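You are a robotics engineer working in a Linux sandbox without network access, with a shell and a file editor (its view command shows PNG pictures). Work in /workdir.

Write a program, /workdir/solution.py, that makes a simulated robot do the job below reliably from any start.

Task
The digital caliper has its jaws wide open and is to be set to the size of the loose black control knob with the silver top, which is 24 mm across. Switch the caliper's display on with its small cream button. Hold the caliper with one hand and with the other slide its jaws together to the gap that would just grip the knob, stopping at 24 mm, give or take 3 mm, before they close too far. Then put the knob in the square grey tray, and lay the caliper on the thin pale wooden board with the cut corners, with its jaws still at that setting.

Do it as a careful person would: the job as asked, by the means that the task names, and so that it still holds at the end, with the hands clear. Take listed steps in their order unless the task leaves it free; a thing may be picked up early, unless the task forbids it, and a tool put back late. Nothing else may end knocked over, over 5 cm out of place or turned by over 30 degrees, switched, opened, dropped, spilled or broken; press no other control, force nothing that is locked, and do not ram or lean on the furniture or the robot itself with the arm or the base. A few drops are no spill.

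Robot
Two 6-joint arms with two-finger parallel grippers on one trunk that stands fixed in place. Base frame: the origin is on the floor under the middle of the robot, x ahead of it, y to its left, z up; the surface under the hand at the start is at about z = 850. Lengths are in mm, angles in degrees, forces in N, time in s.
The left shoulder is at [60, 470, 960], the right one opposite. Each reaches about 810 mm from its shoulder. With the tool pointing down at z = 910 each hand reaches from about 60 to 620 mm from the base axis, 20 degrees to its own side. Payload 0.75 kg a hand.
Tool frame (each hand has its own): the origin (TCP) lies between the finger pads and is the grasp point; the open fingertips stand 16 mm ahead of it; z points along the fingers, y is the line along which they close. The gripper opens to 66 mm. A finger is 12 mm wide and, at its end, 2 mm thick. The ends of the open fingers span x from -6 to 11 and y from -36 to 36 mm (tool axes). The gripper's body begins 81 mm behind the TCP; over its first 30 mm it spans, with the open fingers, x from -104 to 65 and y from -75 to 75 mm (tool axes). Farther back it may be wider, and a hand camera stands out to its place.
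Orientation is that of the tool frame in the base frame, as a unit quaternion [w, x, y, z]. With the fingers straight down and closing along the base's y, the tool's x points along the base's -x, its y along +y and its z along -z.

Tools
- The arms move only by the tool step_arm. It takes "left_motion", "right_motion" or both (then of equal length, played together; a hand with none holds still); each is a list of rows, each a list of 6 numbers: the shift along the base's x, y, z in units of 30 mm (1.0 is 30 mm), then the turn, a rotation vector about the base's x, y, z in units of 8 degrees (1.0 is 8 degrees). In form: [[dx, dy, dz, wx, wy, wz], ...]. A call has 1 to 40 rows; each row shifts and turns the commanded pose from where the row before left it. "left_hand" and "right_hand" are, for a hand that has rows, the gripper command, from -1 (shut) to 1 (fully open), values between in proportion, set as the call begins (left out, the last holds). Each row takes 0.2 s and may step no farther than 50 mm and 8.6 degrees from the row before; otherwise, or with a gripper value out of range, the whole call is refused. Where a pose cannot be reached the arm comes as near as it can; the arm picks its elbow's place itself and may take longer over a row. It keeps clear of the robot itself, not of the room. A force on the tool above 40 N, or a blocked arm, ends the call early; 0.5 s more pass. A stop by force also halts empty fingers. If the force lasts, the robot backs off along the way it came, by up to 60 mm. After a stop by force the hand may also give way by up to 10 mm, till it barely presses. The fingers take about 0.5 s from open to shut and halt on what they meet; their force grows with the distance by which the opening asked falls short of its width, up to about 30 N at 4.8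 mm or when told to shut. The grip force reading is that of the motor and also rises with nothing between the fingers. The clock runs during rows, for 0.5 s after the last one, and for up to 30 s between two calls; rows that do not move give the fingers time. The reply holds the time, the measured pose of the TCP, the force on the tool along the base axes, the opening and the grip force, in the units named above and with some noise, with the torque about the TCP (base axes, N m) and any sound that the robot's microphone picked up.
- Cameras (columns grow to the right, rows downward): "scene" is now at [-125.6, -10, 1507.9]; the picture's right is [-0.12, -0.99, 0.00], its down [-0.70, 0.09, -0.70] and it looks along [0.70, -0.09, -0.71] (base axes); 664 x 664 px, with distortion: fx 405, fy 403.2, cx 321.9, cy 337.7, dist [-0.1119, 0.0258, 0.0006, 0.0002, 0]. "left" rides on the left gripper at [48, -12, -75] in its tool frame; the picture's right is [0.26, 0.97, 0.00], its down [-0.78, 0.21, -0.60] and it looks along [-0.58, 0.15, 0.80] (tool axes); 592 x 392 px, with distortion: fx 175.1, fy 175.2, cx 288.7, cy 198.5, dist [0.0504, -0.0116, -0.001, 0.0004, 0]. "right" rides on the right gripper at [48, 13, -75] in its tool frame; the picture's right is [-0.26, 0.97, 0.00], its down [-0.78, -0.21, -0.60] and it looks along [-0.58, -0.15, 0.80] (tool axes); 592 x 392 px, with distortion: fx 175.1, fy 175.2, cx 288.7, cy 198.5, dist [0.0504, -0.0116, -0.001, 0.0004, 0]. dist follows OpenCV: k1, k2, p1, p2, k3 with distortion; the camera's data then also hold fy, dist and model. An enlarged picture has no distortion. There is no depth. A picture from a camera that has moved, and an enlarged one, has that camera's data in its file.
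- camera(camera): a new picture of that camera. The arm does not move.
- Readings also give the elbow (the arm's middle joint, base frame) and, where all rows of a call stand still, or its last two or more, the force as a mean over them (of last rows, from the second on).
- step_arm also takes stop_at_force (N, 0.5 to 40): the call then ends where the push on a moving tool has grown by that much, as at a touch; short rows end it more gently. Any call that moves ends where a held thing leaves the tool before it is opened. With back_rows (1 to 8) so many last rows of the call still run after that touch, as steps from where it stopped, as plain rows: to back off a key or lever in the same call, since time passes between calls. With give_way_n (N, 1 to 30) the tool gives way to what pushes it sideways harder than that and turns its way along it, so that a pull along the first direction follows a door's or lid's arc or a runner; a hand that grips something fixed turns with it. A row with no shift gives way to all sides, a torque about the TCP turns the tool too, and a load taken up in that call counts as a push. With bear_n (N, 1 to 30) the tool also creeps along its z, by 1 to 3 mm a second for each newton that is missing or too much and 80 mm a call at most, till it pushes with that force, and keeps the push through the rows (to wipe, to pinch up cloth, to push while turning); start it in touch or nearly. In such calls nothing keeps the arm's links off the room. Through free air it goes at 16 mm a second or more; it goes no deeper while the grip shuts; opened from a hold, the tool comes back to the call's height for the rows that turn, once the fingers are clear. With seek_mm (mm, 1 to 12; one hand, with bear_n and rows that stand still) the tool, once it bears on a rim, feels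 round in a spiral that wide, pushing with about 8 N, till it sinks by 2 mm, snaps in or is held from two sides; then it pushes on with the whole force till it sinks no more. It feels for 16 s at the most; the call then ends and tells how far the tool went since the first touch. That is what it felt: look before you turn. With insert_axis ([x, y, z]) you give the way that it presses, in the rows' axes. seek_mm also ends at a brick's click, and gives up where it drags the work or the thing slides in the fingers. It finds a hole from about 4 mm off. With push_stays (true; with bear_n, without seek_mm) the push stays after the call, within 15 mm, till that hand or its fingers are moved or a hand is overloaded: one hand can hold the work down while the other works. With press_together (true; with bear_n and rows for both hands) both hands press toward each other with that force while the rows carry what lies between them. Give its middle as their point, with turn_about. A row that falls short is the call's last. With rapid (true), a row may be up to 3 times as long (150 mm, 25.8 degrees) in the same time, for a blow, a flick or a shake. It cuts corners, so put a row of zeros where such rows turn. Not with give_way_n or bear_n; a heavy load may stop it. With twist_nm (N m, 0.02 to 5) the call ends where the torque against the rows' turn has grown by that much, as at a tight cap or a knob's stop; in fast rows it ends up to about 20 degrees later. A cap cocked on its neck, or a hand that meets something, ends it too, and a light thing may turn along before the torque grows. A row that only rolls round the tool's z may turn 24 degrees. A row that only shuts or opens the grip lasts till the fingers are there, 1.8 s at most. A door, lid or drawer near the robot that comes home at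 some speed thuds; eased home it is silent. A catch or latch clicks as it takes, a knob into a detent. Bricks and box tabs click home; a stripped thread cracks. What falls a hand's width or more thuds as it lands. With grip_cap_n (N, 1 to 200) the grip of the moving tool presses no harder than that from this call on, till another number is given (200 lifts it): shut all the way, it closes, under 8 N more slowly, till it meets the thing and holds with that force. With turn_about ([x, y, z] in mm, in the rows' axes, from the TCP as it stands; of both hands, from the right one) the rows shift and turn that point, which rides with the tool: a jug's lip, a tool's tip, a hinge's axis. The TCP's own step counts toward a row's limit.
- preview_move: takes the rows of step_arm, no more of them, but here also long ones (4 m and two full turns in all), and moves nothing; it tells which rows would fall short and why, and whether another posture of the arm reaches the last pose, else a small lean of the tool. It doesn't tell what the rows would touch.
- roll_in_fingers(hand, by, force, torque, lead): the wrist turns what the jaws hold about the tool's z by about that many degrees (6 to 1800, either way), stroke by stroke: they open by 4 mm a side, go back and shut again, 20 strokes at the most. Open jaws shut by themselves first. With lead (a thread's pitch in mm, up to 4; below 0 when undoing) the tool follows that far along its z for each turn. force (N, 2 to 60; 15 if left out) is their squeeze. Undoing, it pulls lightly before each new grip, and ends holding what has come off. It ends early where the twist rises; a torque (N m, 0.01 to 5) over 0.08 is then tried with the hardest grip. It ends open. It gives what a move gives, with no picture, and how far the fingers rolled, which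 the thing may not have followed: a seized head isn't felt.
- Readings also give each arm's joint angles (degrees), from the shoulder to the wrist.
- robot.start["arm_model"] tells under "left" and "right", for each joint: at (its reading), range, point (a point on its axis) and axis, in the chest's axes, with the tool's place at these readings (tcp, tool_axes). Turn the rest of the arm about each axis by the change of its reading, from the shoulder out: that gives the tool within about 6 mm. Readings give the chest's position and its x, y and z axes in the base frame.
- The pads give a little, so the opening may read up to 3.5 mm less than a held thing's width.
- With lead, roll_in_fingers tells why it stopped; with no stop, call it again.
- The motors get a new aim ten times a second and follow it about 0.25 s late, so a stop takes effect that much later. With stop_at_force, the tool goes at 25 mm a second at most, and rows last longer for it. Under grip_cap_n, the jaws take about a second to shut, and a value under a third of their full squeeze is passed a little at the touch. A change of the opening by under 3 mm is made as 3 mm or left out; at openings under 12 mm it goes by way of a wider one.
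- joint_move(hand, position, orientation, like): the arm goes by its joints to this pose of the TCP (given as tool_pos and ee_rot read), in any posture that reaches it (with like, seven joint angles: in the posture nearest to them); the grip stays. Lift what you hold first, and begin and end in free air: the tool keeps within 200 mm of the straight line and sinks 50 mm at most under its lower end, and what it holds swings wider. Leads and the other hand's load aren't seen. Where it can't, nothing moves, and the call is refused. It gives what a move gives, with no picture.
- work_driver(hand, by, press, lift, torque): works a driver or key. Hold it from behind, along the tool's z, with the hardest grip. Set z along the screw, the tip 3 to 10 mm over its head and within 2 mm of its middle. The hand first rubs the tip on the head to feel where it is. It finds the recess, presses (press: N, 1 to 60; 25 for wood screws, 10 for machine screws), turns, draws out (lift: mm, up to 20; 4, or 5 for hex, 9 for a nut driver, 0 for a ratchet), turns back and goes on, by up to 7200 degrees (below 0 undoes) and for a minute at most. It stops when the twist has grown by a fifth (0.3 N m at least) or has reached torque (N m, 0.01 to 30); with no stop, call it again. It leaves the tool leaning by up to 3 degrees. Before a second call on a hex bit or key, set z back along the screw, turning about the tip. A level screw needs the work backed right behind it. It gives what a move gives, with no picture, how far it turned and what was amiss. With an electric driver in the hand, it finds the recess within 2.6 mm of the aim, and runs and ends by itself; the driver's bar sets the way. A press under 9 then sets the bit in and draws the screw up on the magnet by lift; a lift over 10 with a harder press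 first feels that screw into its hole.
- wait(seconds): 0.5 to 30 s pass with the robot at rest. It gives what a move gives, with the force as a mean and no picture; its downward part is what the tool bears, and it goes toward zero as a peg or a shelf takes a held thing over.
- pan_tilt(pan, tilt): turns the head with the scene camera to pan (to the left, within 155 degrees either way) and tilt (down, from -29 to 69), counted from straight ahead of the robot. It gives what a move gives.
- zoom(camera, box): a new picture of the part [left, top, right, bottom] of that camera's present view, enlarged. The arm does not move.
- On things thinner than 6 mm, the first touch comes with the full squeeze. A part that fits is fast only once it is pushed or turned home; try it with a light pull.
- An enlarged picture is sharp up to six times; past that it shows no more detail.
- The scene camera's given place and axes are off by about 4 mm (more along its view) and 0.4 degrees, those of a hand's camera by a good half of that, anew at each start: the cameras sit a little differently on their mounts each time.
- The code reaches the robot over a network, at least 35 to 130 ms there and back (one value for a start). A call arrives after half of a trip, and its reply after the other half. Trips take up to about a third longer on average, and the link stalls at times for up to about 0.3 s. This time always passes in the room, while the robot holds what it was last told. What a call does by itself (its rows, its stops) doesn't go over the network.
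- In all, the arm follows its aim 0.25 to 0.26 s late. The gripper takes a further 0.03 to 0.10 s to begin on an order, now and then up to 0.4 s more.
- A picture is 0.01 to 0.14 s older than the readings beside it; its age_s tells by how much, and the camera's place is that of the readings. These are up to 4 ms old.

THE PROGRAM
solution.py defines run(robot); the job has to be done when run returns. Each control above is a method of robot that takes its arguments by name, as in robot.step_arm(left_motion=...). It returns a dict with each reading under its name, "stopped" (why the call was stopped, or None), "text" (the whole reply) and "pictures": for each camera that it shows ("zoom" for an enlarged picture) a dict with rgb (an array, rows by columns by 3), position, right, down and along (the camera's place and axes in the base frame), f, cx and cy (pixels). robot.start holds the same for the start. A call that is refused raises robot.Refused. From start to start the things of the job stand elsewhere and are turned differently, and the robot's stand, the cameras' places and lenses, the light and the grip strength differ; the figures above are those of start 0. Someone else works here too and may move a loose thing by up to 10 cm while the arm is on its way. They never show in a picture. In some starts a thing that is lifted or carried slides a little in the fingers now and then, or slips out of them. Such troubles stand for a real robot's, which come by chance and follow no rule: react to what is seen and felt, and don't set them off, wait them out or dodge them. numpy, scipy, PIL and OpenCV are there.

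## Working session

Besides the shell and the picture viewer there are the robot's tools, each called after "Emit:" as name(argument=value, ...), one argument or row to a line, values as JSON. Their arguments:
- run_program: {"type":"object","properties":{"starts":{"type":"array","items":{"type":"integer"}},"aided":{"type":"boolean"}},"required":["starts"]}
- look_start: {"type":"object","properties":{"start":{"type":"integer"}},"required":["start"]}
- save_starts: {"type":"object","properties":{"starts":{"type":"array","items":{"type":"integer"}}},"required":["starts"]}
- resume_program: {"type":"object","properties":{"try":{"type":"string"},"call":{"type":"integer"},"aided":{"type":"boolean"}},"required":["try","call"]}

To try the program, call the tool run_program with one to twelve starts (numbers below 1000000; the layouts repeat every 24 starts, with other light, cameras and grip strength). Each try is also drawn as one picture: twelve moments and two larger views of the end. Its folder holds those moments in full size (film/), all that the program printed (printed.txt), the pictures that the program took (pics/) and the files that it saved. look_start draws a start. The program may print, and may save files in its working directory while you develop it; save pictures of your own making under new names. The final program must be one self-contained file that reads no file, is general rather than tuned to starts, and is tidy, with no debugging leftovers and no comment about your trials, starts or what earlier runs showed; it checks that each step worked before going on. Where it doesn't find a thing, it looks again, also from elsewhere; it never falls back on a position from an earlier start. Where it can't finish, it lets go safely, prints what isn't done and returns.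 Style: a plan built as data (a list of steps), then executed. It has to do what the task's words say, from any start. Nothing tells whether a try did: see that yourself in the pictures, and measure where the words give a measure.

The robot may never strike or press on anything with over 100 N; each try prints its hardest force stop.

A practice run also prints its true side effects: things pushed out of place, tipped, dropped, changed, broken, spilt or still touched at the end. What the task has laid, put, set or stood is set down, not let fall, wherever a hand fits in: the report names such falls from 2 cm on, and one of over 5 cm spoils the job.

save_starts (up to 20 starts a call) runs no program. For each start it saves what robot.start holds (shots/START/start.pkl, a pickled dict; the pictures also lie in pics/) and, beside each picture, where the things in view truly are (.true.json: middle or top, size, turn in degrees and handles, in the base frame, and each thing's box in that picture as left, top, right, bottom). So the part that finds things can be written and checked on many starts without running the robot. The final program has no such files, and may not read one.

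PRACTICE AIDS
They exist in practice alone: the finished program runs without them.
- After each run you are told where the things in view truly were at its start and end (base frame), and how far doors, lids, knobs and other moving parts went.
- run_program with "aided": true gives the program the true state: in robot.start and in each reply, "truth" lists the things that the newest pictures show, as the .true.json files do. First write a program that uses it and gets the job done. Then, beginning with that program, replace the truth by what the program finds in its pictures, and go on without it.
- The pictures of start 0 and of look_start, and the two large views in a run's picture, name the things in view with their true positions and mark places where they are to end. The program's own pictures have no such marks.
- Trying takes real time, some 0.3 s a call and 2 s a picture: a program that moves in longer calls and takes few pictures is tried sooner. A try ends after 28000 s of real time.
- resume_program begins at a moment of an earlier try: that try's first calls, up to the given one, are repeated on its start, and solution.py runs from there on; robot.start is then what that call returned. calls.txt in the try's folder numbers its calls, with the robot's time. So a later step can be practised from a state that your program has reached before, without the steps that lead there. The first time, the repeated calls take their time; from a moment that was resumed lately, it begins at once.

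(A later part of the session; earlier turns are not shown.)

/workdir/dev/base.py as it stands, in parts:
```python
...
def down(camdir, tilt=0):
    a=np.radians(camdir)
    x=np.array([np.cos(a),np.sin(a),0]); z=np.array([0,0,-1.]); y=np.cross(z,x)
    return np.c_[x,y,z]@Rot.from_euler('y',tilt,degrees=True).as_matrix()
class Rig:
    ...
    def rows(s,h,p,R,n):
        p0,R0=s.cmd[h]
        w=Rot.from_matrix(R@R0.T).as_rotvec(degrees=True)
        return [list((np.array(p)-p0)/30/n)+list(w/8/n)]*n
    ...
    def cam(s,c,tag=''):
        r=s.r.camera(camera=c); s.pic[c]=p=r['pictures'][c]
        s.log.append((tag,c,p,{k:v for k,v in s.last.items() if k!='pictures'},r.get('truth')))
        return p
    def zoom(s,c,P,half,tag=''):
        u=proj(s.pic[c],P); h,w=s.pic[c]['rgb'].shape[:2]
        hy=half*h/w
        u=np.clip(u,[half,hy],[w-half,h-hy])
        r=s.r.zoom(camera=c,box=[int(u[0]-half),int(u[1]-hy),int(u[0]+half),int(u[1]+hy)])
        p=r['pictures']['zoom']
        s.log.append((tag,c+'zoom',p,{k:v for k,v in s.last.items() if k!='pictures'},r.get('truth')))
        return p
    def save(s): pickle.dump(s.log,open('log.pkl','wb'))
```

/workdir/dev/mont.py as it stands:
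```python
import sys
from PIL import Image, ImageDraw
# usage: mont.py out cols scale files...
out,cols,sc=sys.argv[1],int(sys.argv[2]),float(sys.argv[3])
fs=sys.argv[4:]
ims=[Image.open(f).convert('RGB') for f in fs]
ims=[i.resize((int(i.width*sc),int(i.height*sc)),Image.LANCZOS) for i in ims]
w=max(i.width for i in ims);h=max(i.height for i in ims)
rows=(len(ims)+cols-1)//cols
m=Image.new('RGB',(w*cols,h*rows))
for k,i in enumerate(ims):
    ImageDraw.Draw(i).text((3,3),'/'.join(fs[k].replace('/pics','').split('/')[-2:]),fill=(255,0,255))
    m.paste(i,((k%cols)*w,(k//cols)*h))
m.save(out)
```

View /tmp/a.png

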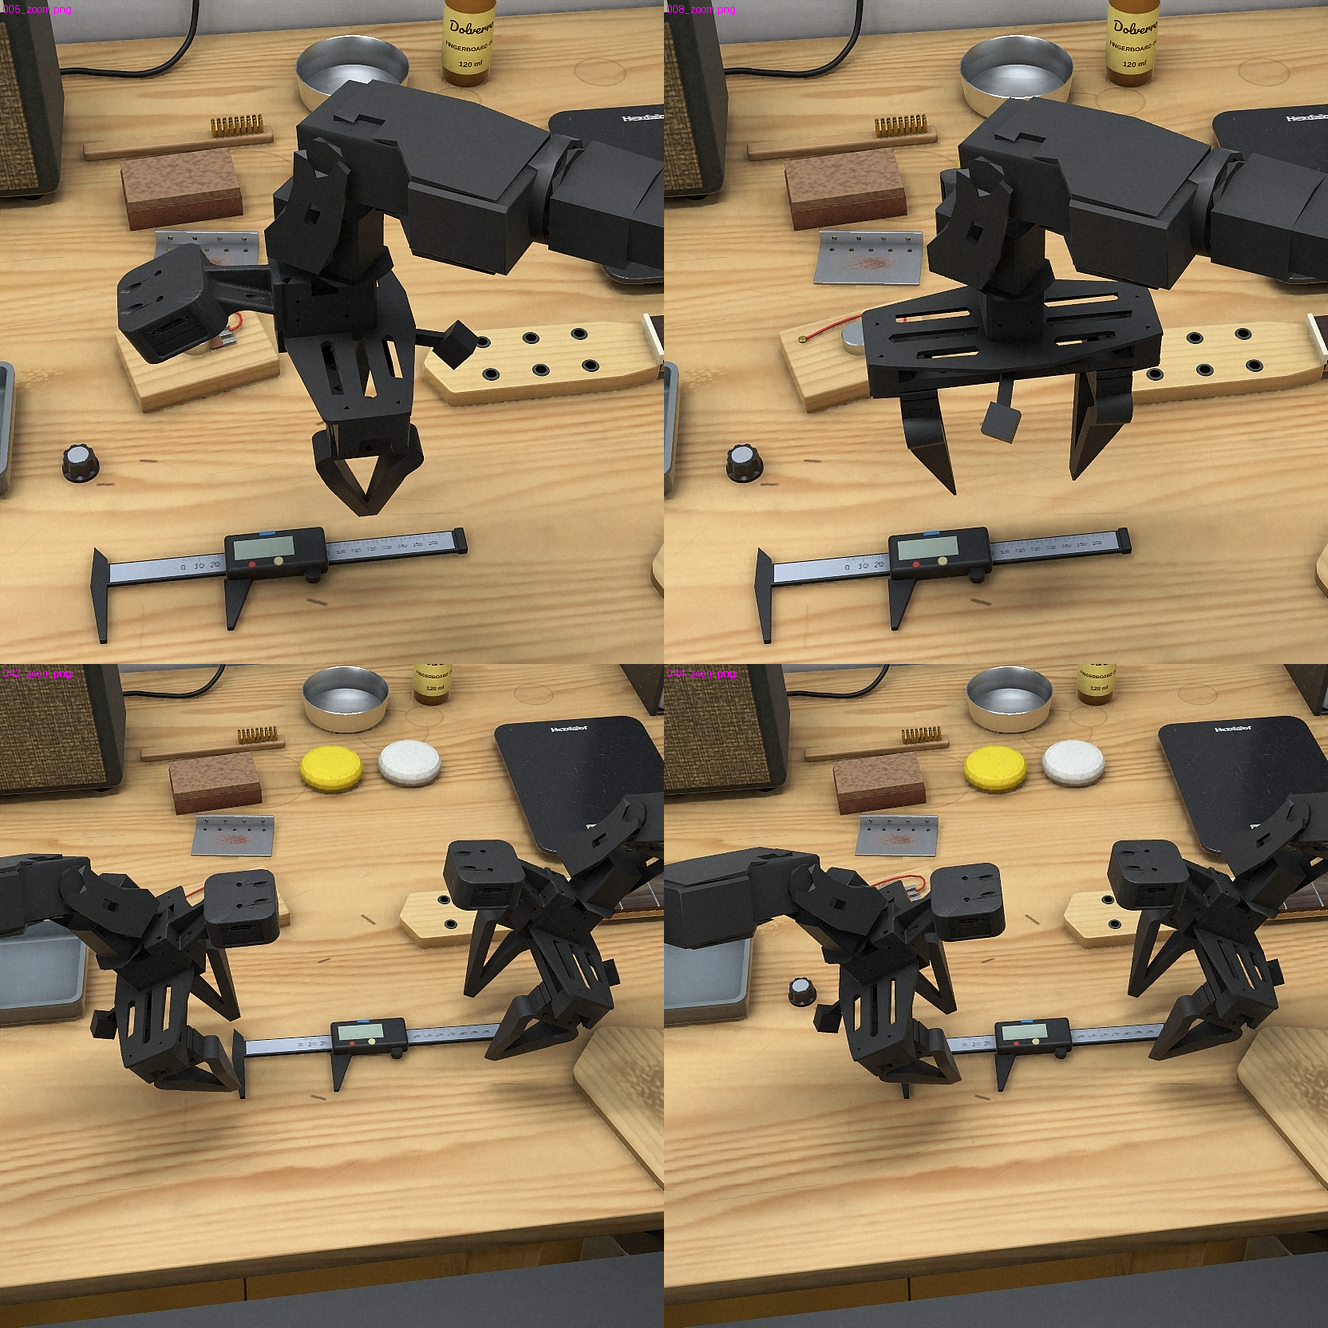

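View /tmp/b.png

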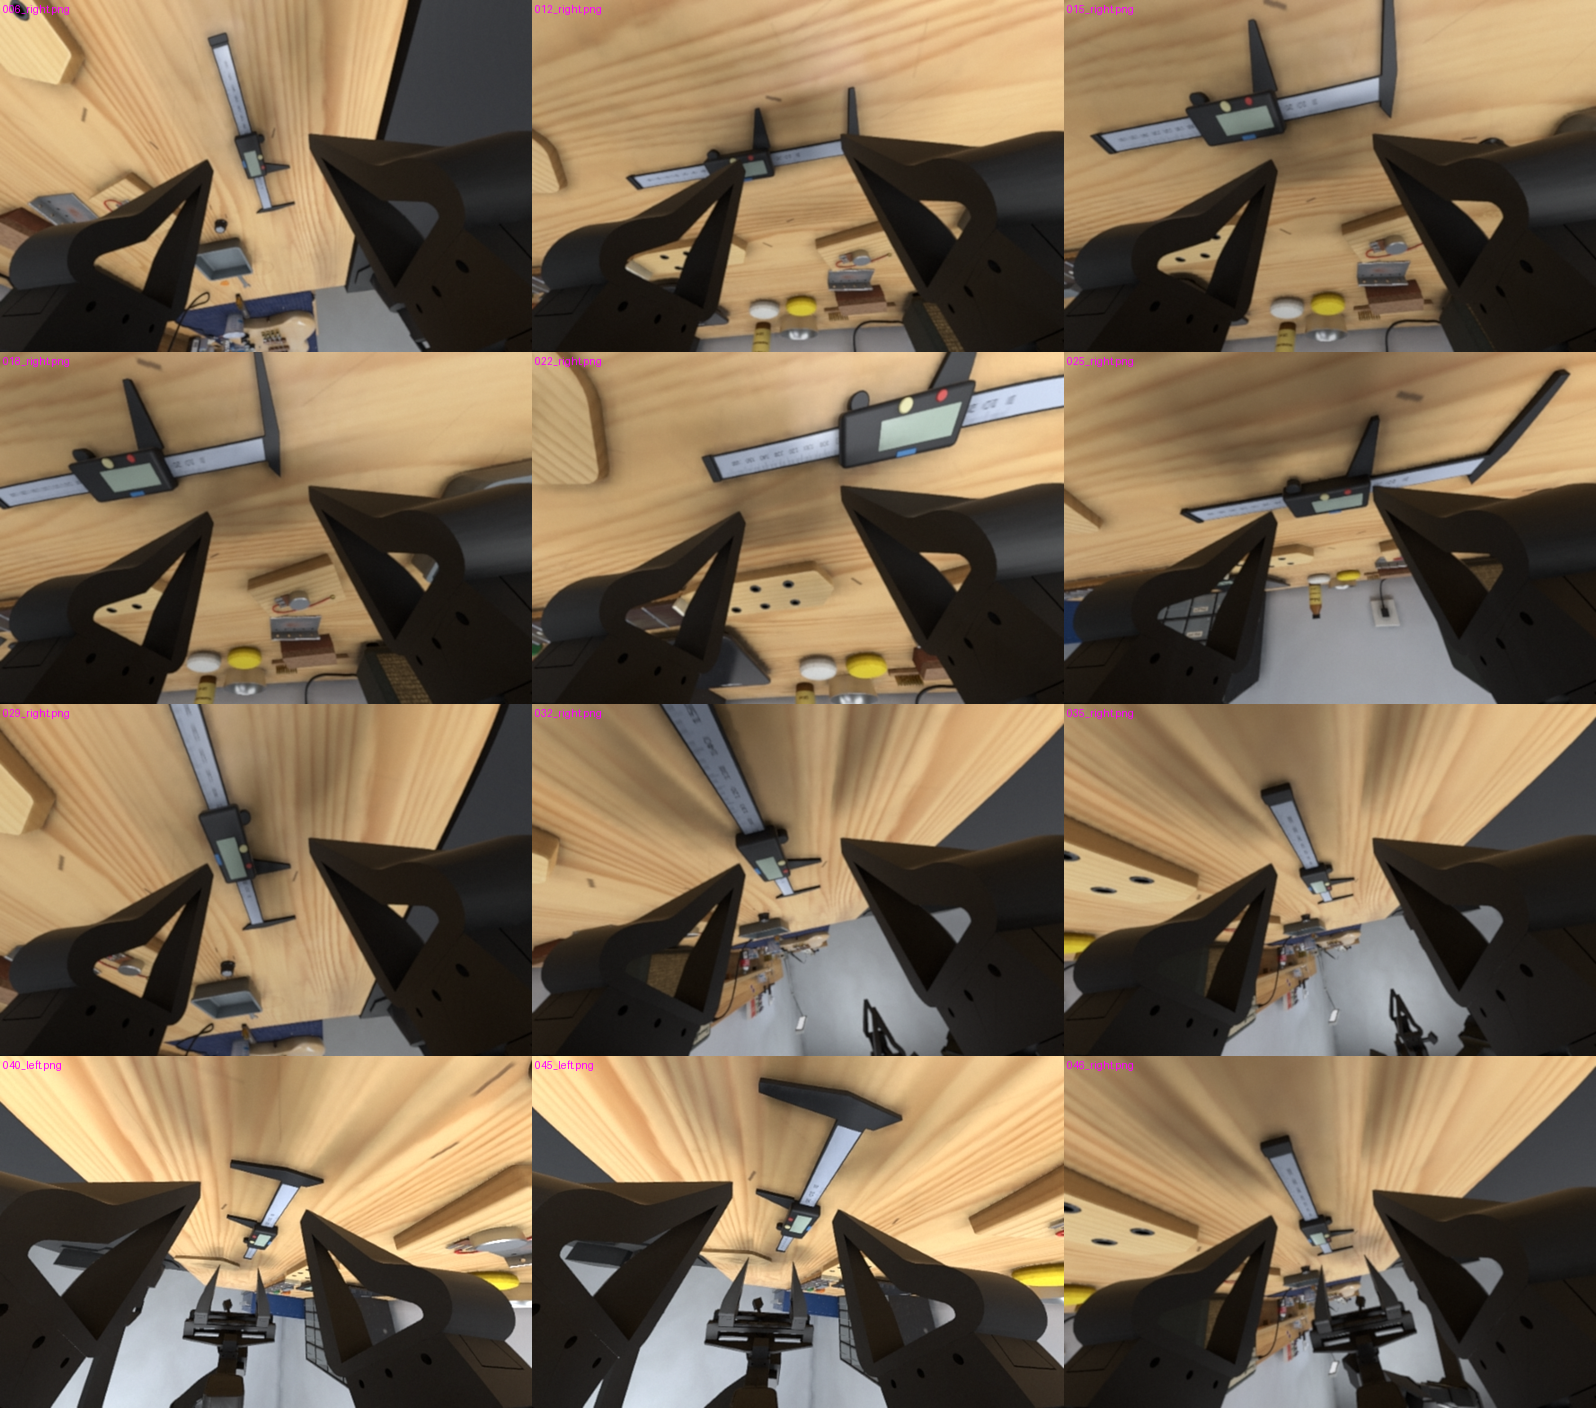

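```bash
cd /workdir && cat > dev/util.py <<'E'
import json, numpy as np, cv2
from PIL import Image
def load(path):
    p=json.load(open(path.replace('.png','.json')))
    for k in ('position','right','down','along','dist'):
        if k in p: p[k]=np.array(p[k],float)
    p['rgb']=np.array(Image.open(path).convert('RGB'))
    return p
def proj(p,P):
    d=np.asarray(P,float)-p['position']
    x,y,z=d@p['right'],d@p['down'],d@p['along']
    x=x/z;y=y/z
    k=p.get('dist',np.zeros(5)); r2=x*x+y*y
    s=1+k[0]*r2+k[1]*r2*r2
    xd=x*s+2*k[2]*x*y+k[3]*(r2+2*x*x); yd=y*s+k[2]*(r2+2*y*y)+2*k[3]*x*y
    return np.stack([p['cx']+p['f']*xd,p['cy']+p.get('fy',p['f'])*yd],-1)
def ortho(p,o,ex,ey,nx,ny):
    X,Y=np.meshgrid(np.arange(nx),np.arange(ny))
    P=np.array(o)+X[...,None]*np.array(ex)+Y[...,None]*np.array(ey)
    u=proj(p,P).astype(np.float32)
    return cv2.remap(p['rgb'],u[...,0],u[...,1],cv2.INTER_CUBIC)
E
cat > /tmp/r.py <<'E'
import sys; sys.path.insert(0,'/workdir/dev')
from util import *
p=load('runs/003_start0/pics/001_zoom.png')
s=6
outs=[]
for z in (855,863):
    im=ortho(p,[395,105,z],[0,-1/s,0],[-1/s,0,0],260*s,95*s)
    for i in range(0,260,10):
        cv2.line(im,(i*s,0),(i*s,12),(255,0,0),1); cv2.putText(im,str(105-i),(i*s-10,25),0,0.4,(0,0,255))
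    for i in range(5,95,10):
        cv2.line(im,(0,i*s),(12,i*s),(255,0,0),1); cv2.putText(im,str(395-i),(14,i*s+4),0,0.4,(0,0,255))
    outs.append(im)
Image.fromarray(np.vstack(outs)).save('/tmp/a.png')
E
python3 /tmp/r.py; cd runs/005_start0/pics; python3 ../../../dev/mont.py /tmp/b.png 2 1.4 013_zoom.png 016_zoom.png 019_zoom.png 023_zoom.png 026_zoom.png 030_zoom.png 033_zoom.png 041_zoom.png
```

```text
(no output)
```

View /tmp/a.png

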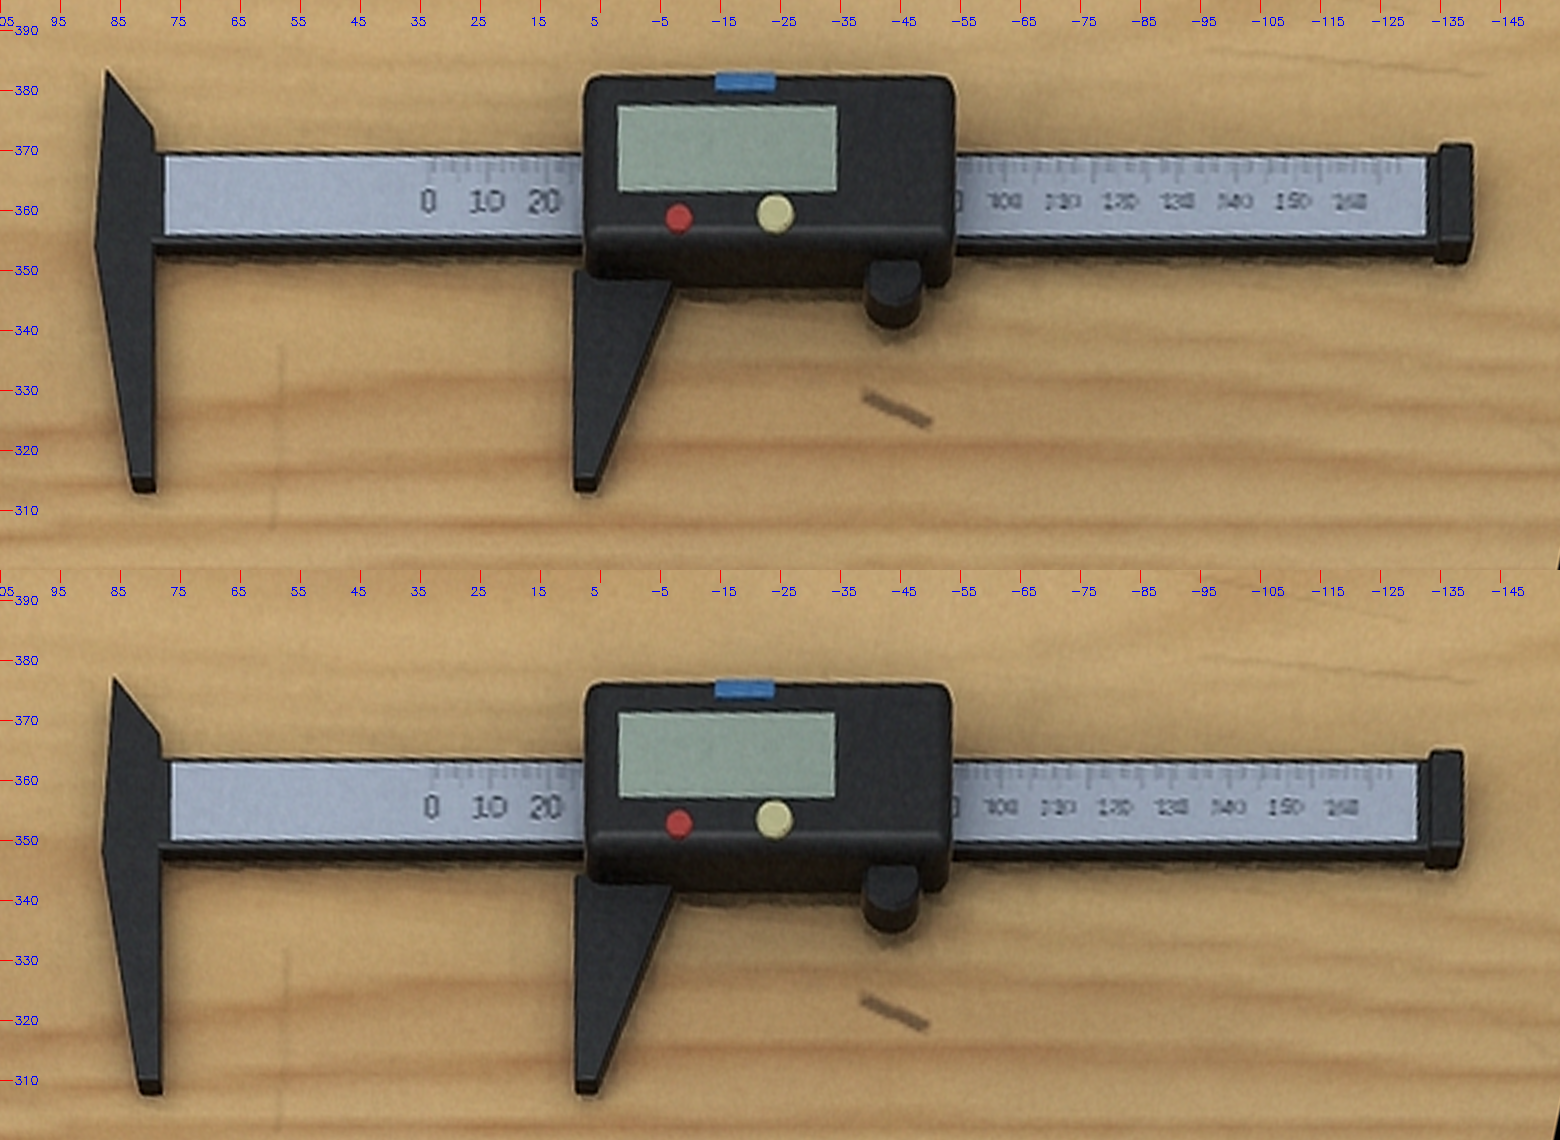

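View /tmp/b.png

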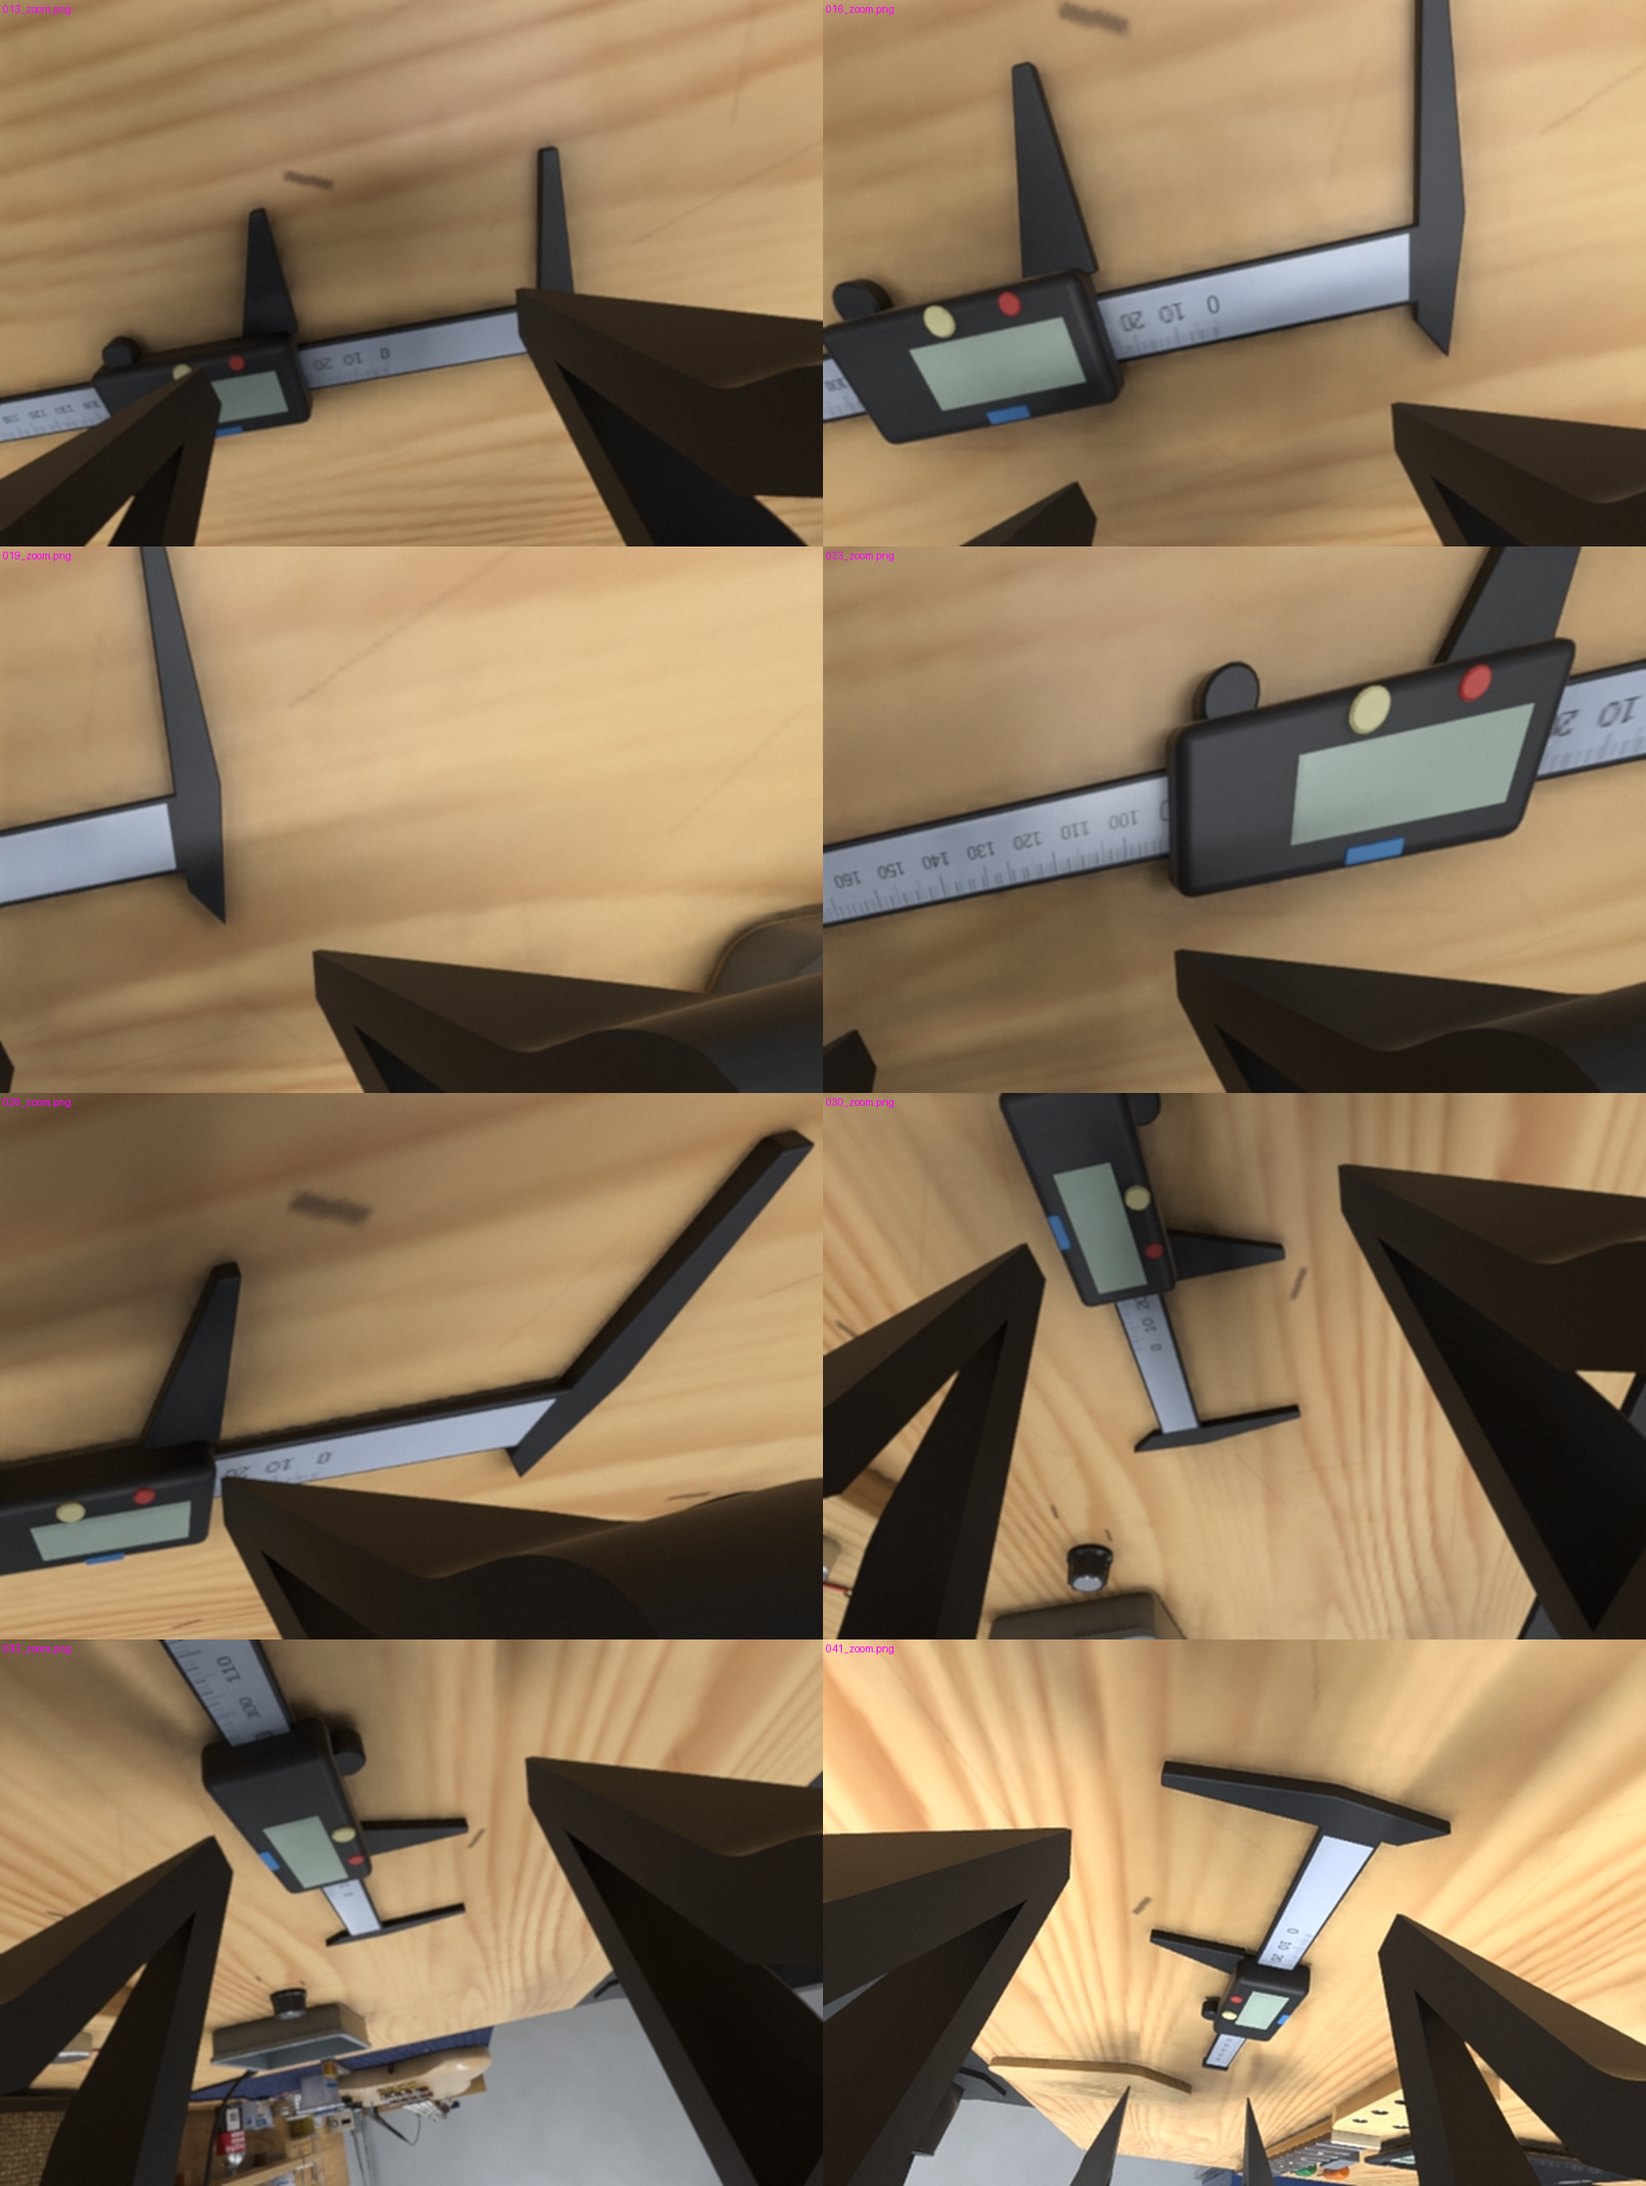

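```bash
cd /workdir && cat dev/base.py > solution.py; cat >> solution.py <<'E'
def run(robot):
    g=Rig(robot)
    s=robot.start
    n=14
    robot.step_arm(left_motion=g.rows('left',[300,440,1060],down(180),n),right_motion=g.rows('right',[300,-440,1060],down(180),n))
    g.cmd['left']=(np.array([300,440,1060.]),down(180)); g.cmd['right']=(np.array([300,-440,1060.]),down(180))
    r=robot.pan_tilt(pan=0,tilt=48); g.last=r
    print(r['pictures'].keys())
    g.cam('scene','park')
    T={t['name']:t for t in g.log[-1][4] if 'centre' in t}
    g.zoom('scene',T['digital caliper']['centre'],85,'cal')
    g.zoom('scene',T['maple cover blank']['centre'],75,'board')
    g.zoom('scene',(np.array(T['grey tray']['centre'])+T['spare control knob']['centre'])/2,65,'tray')
    g.save()
E
```

```text
(no output)
```

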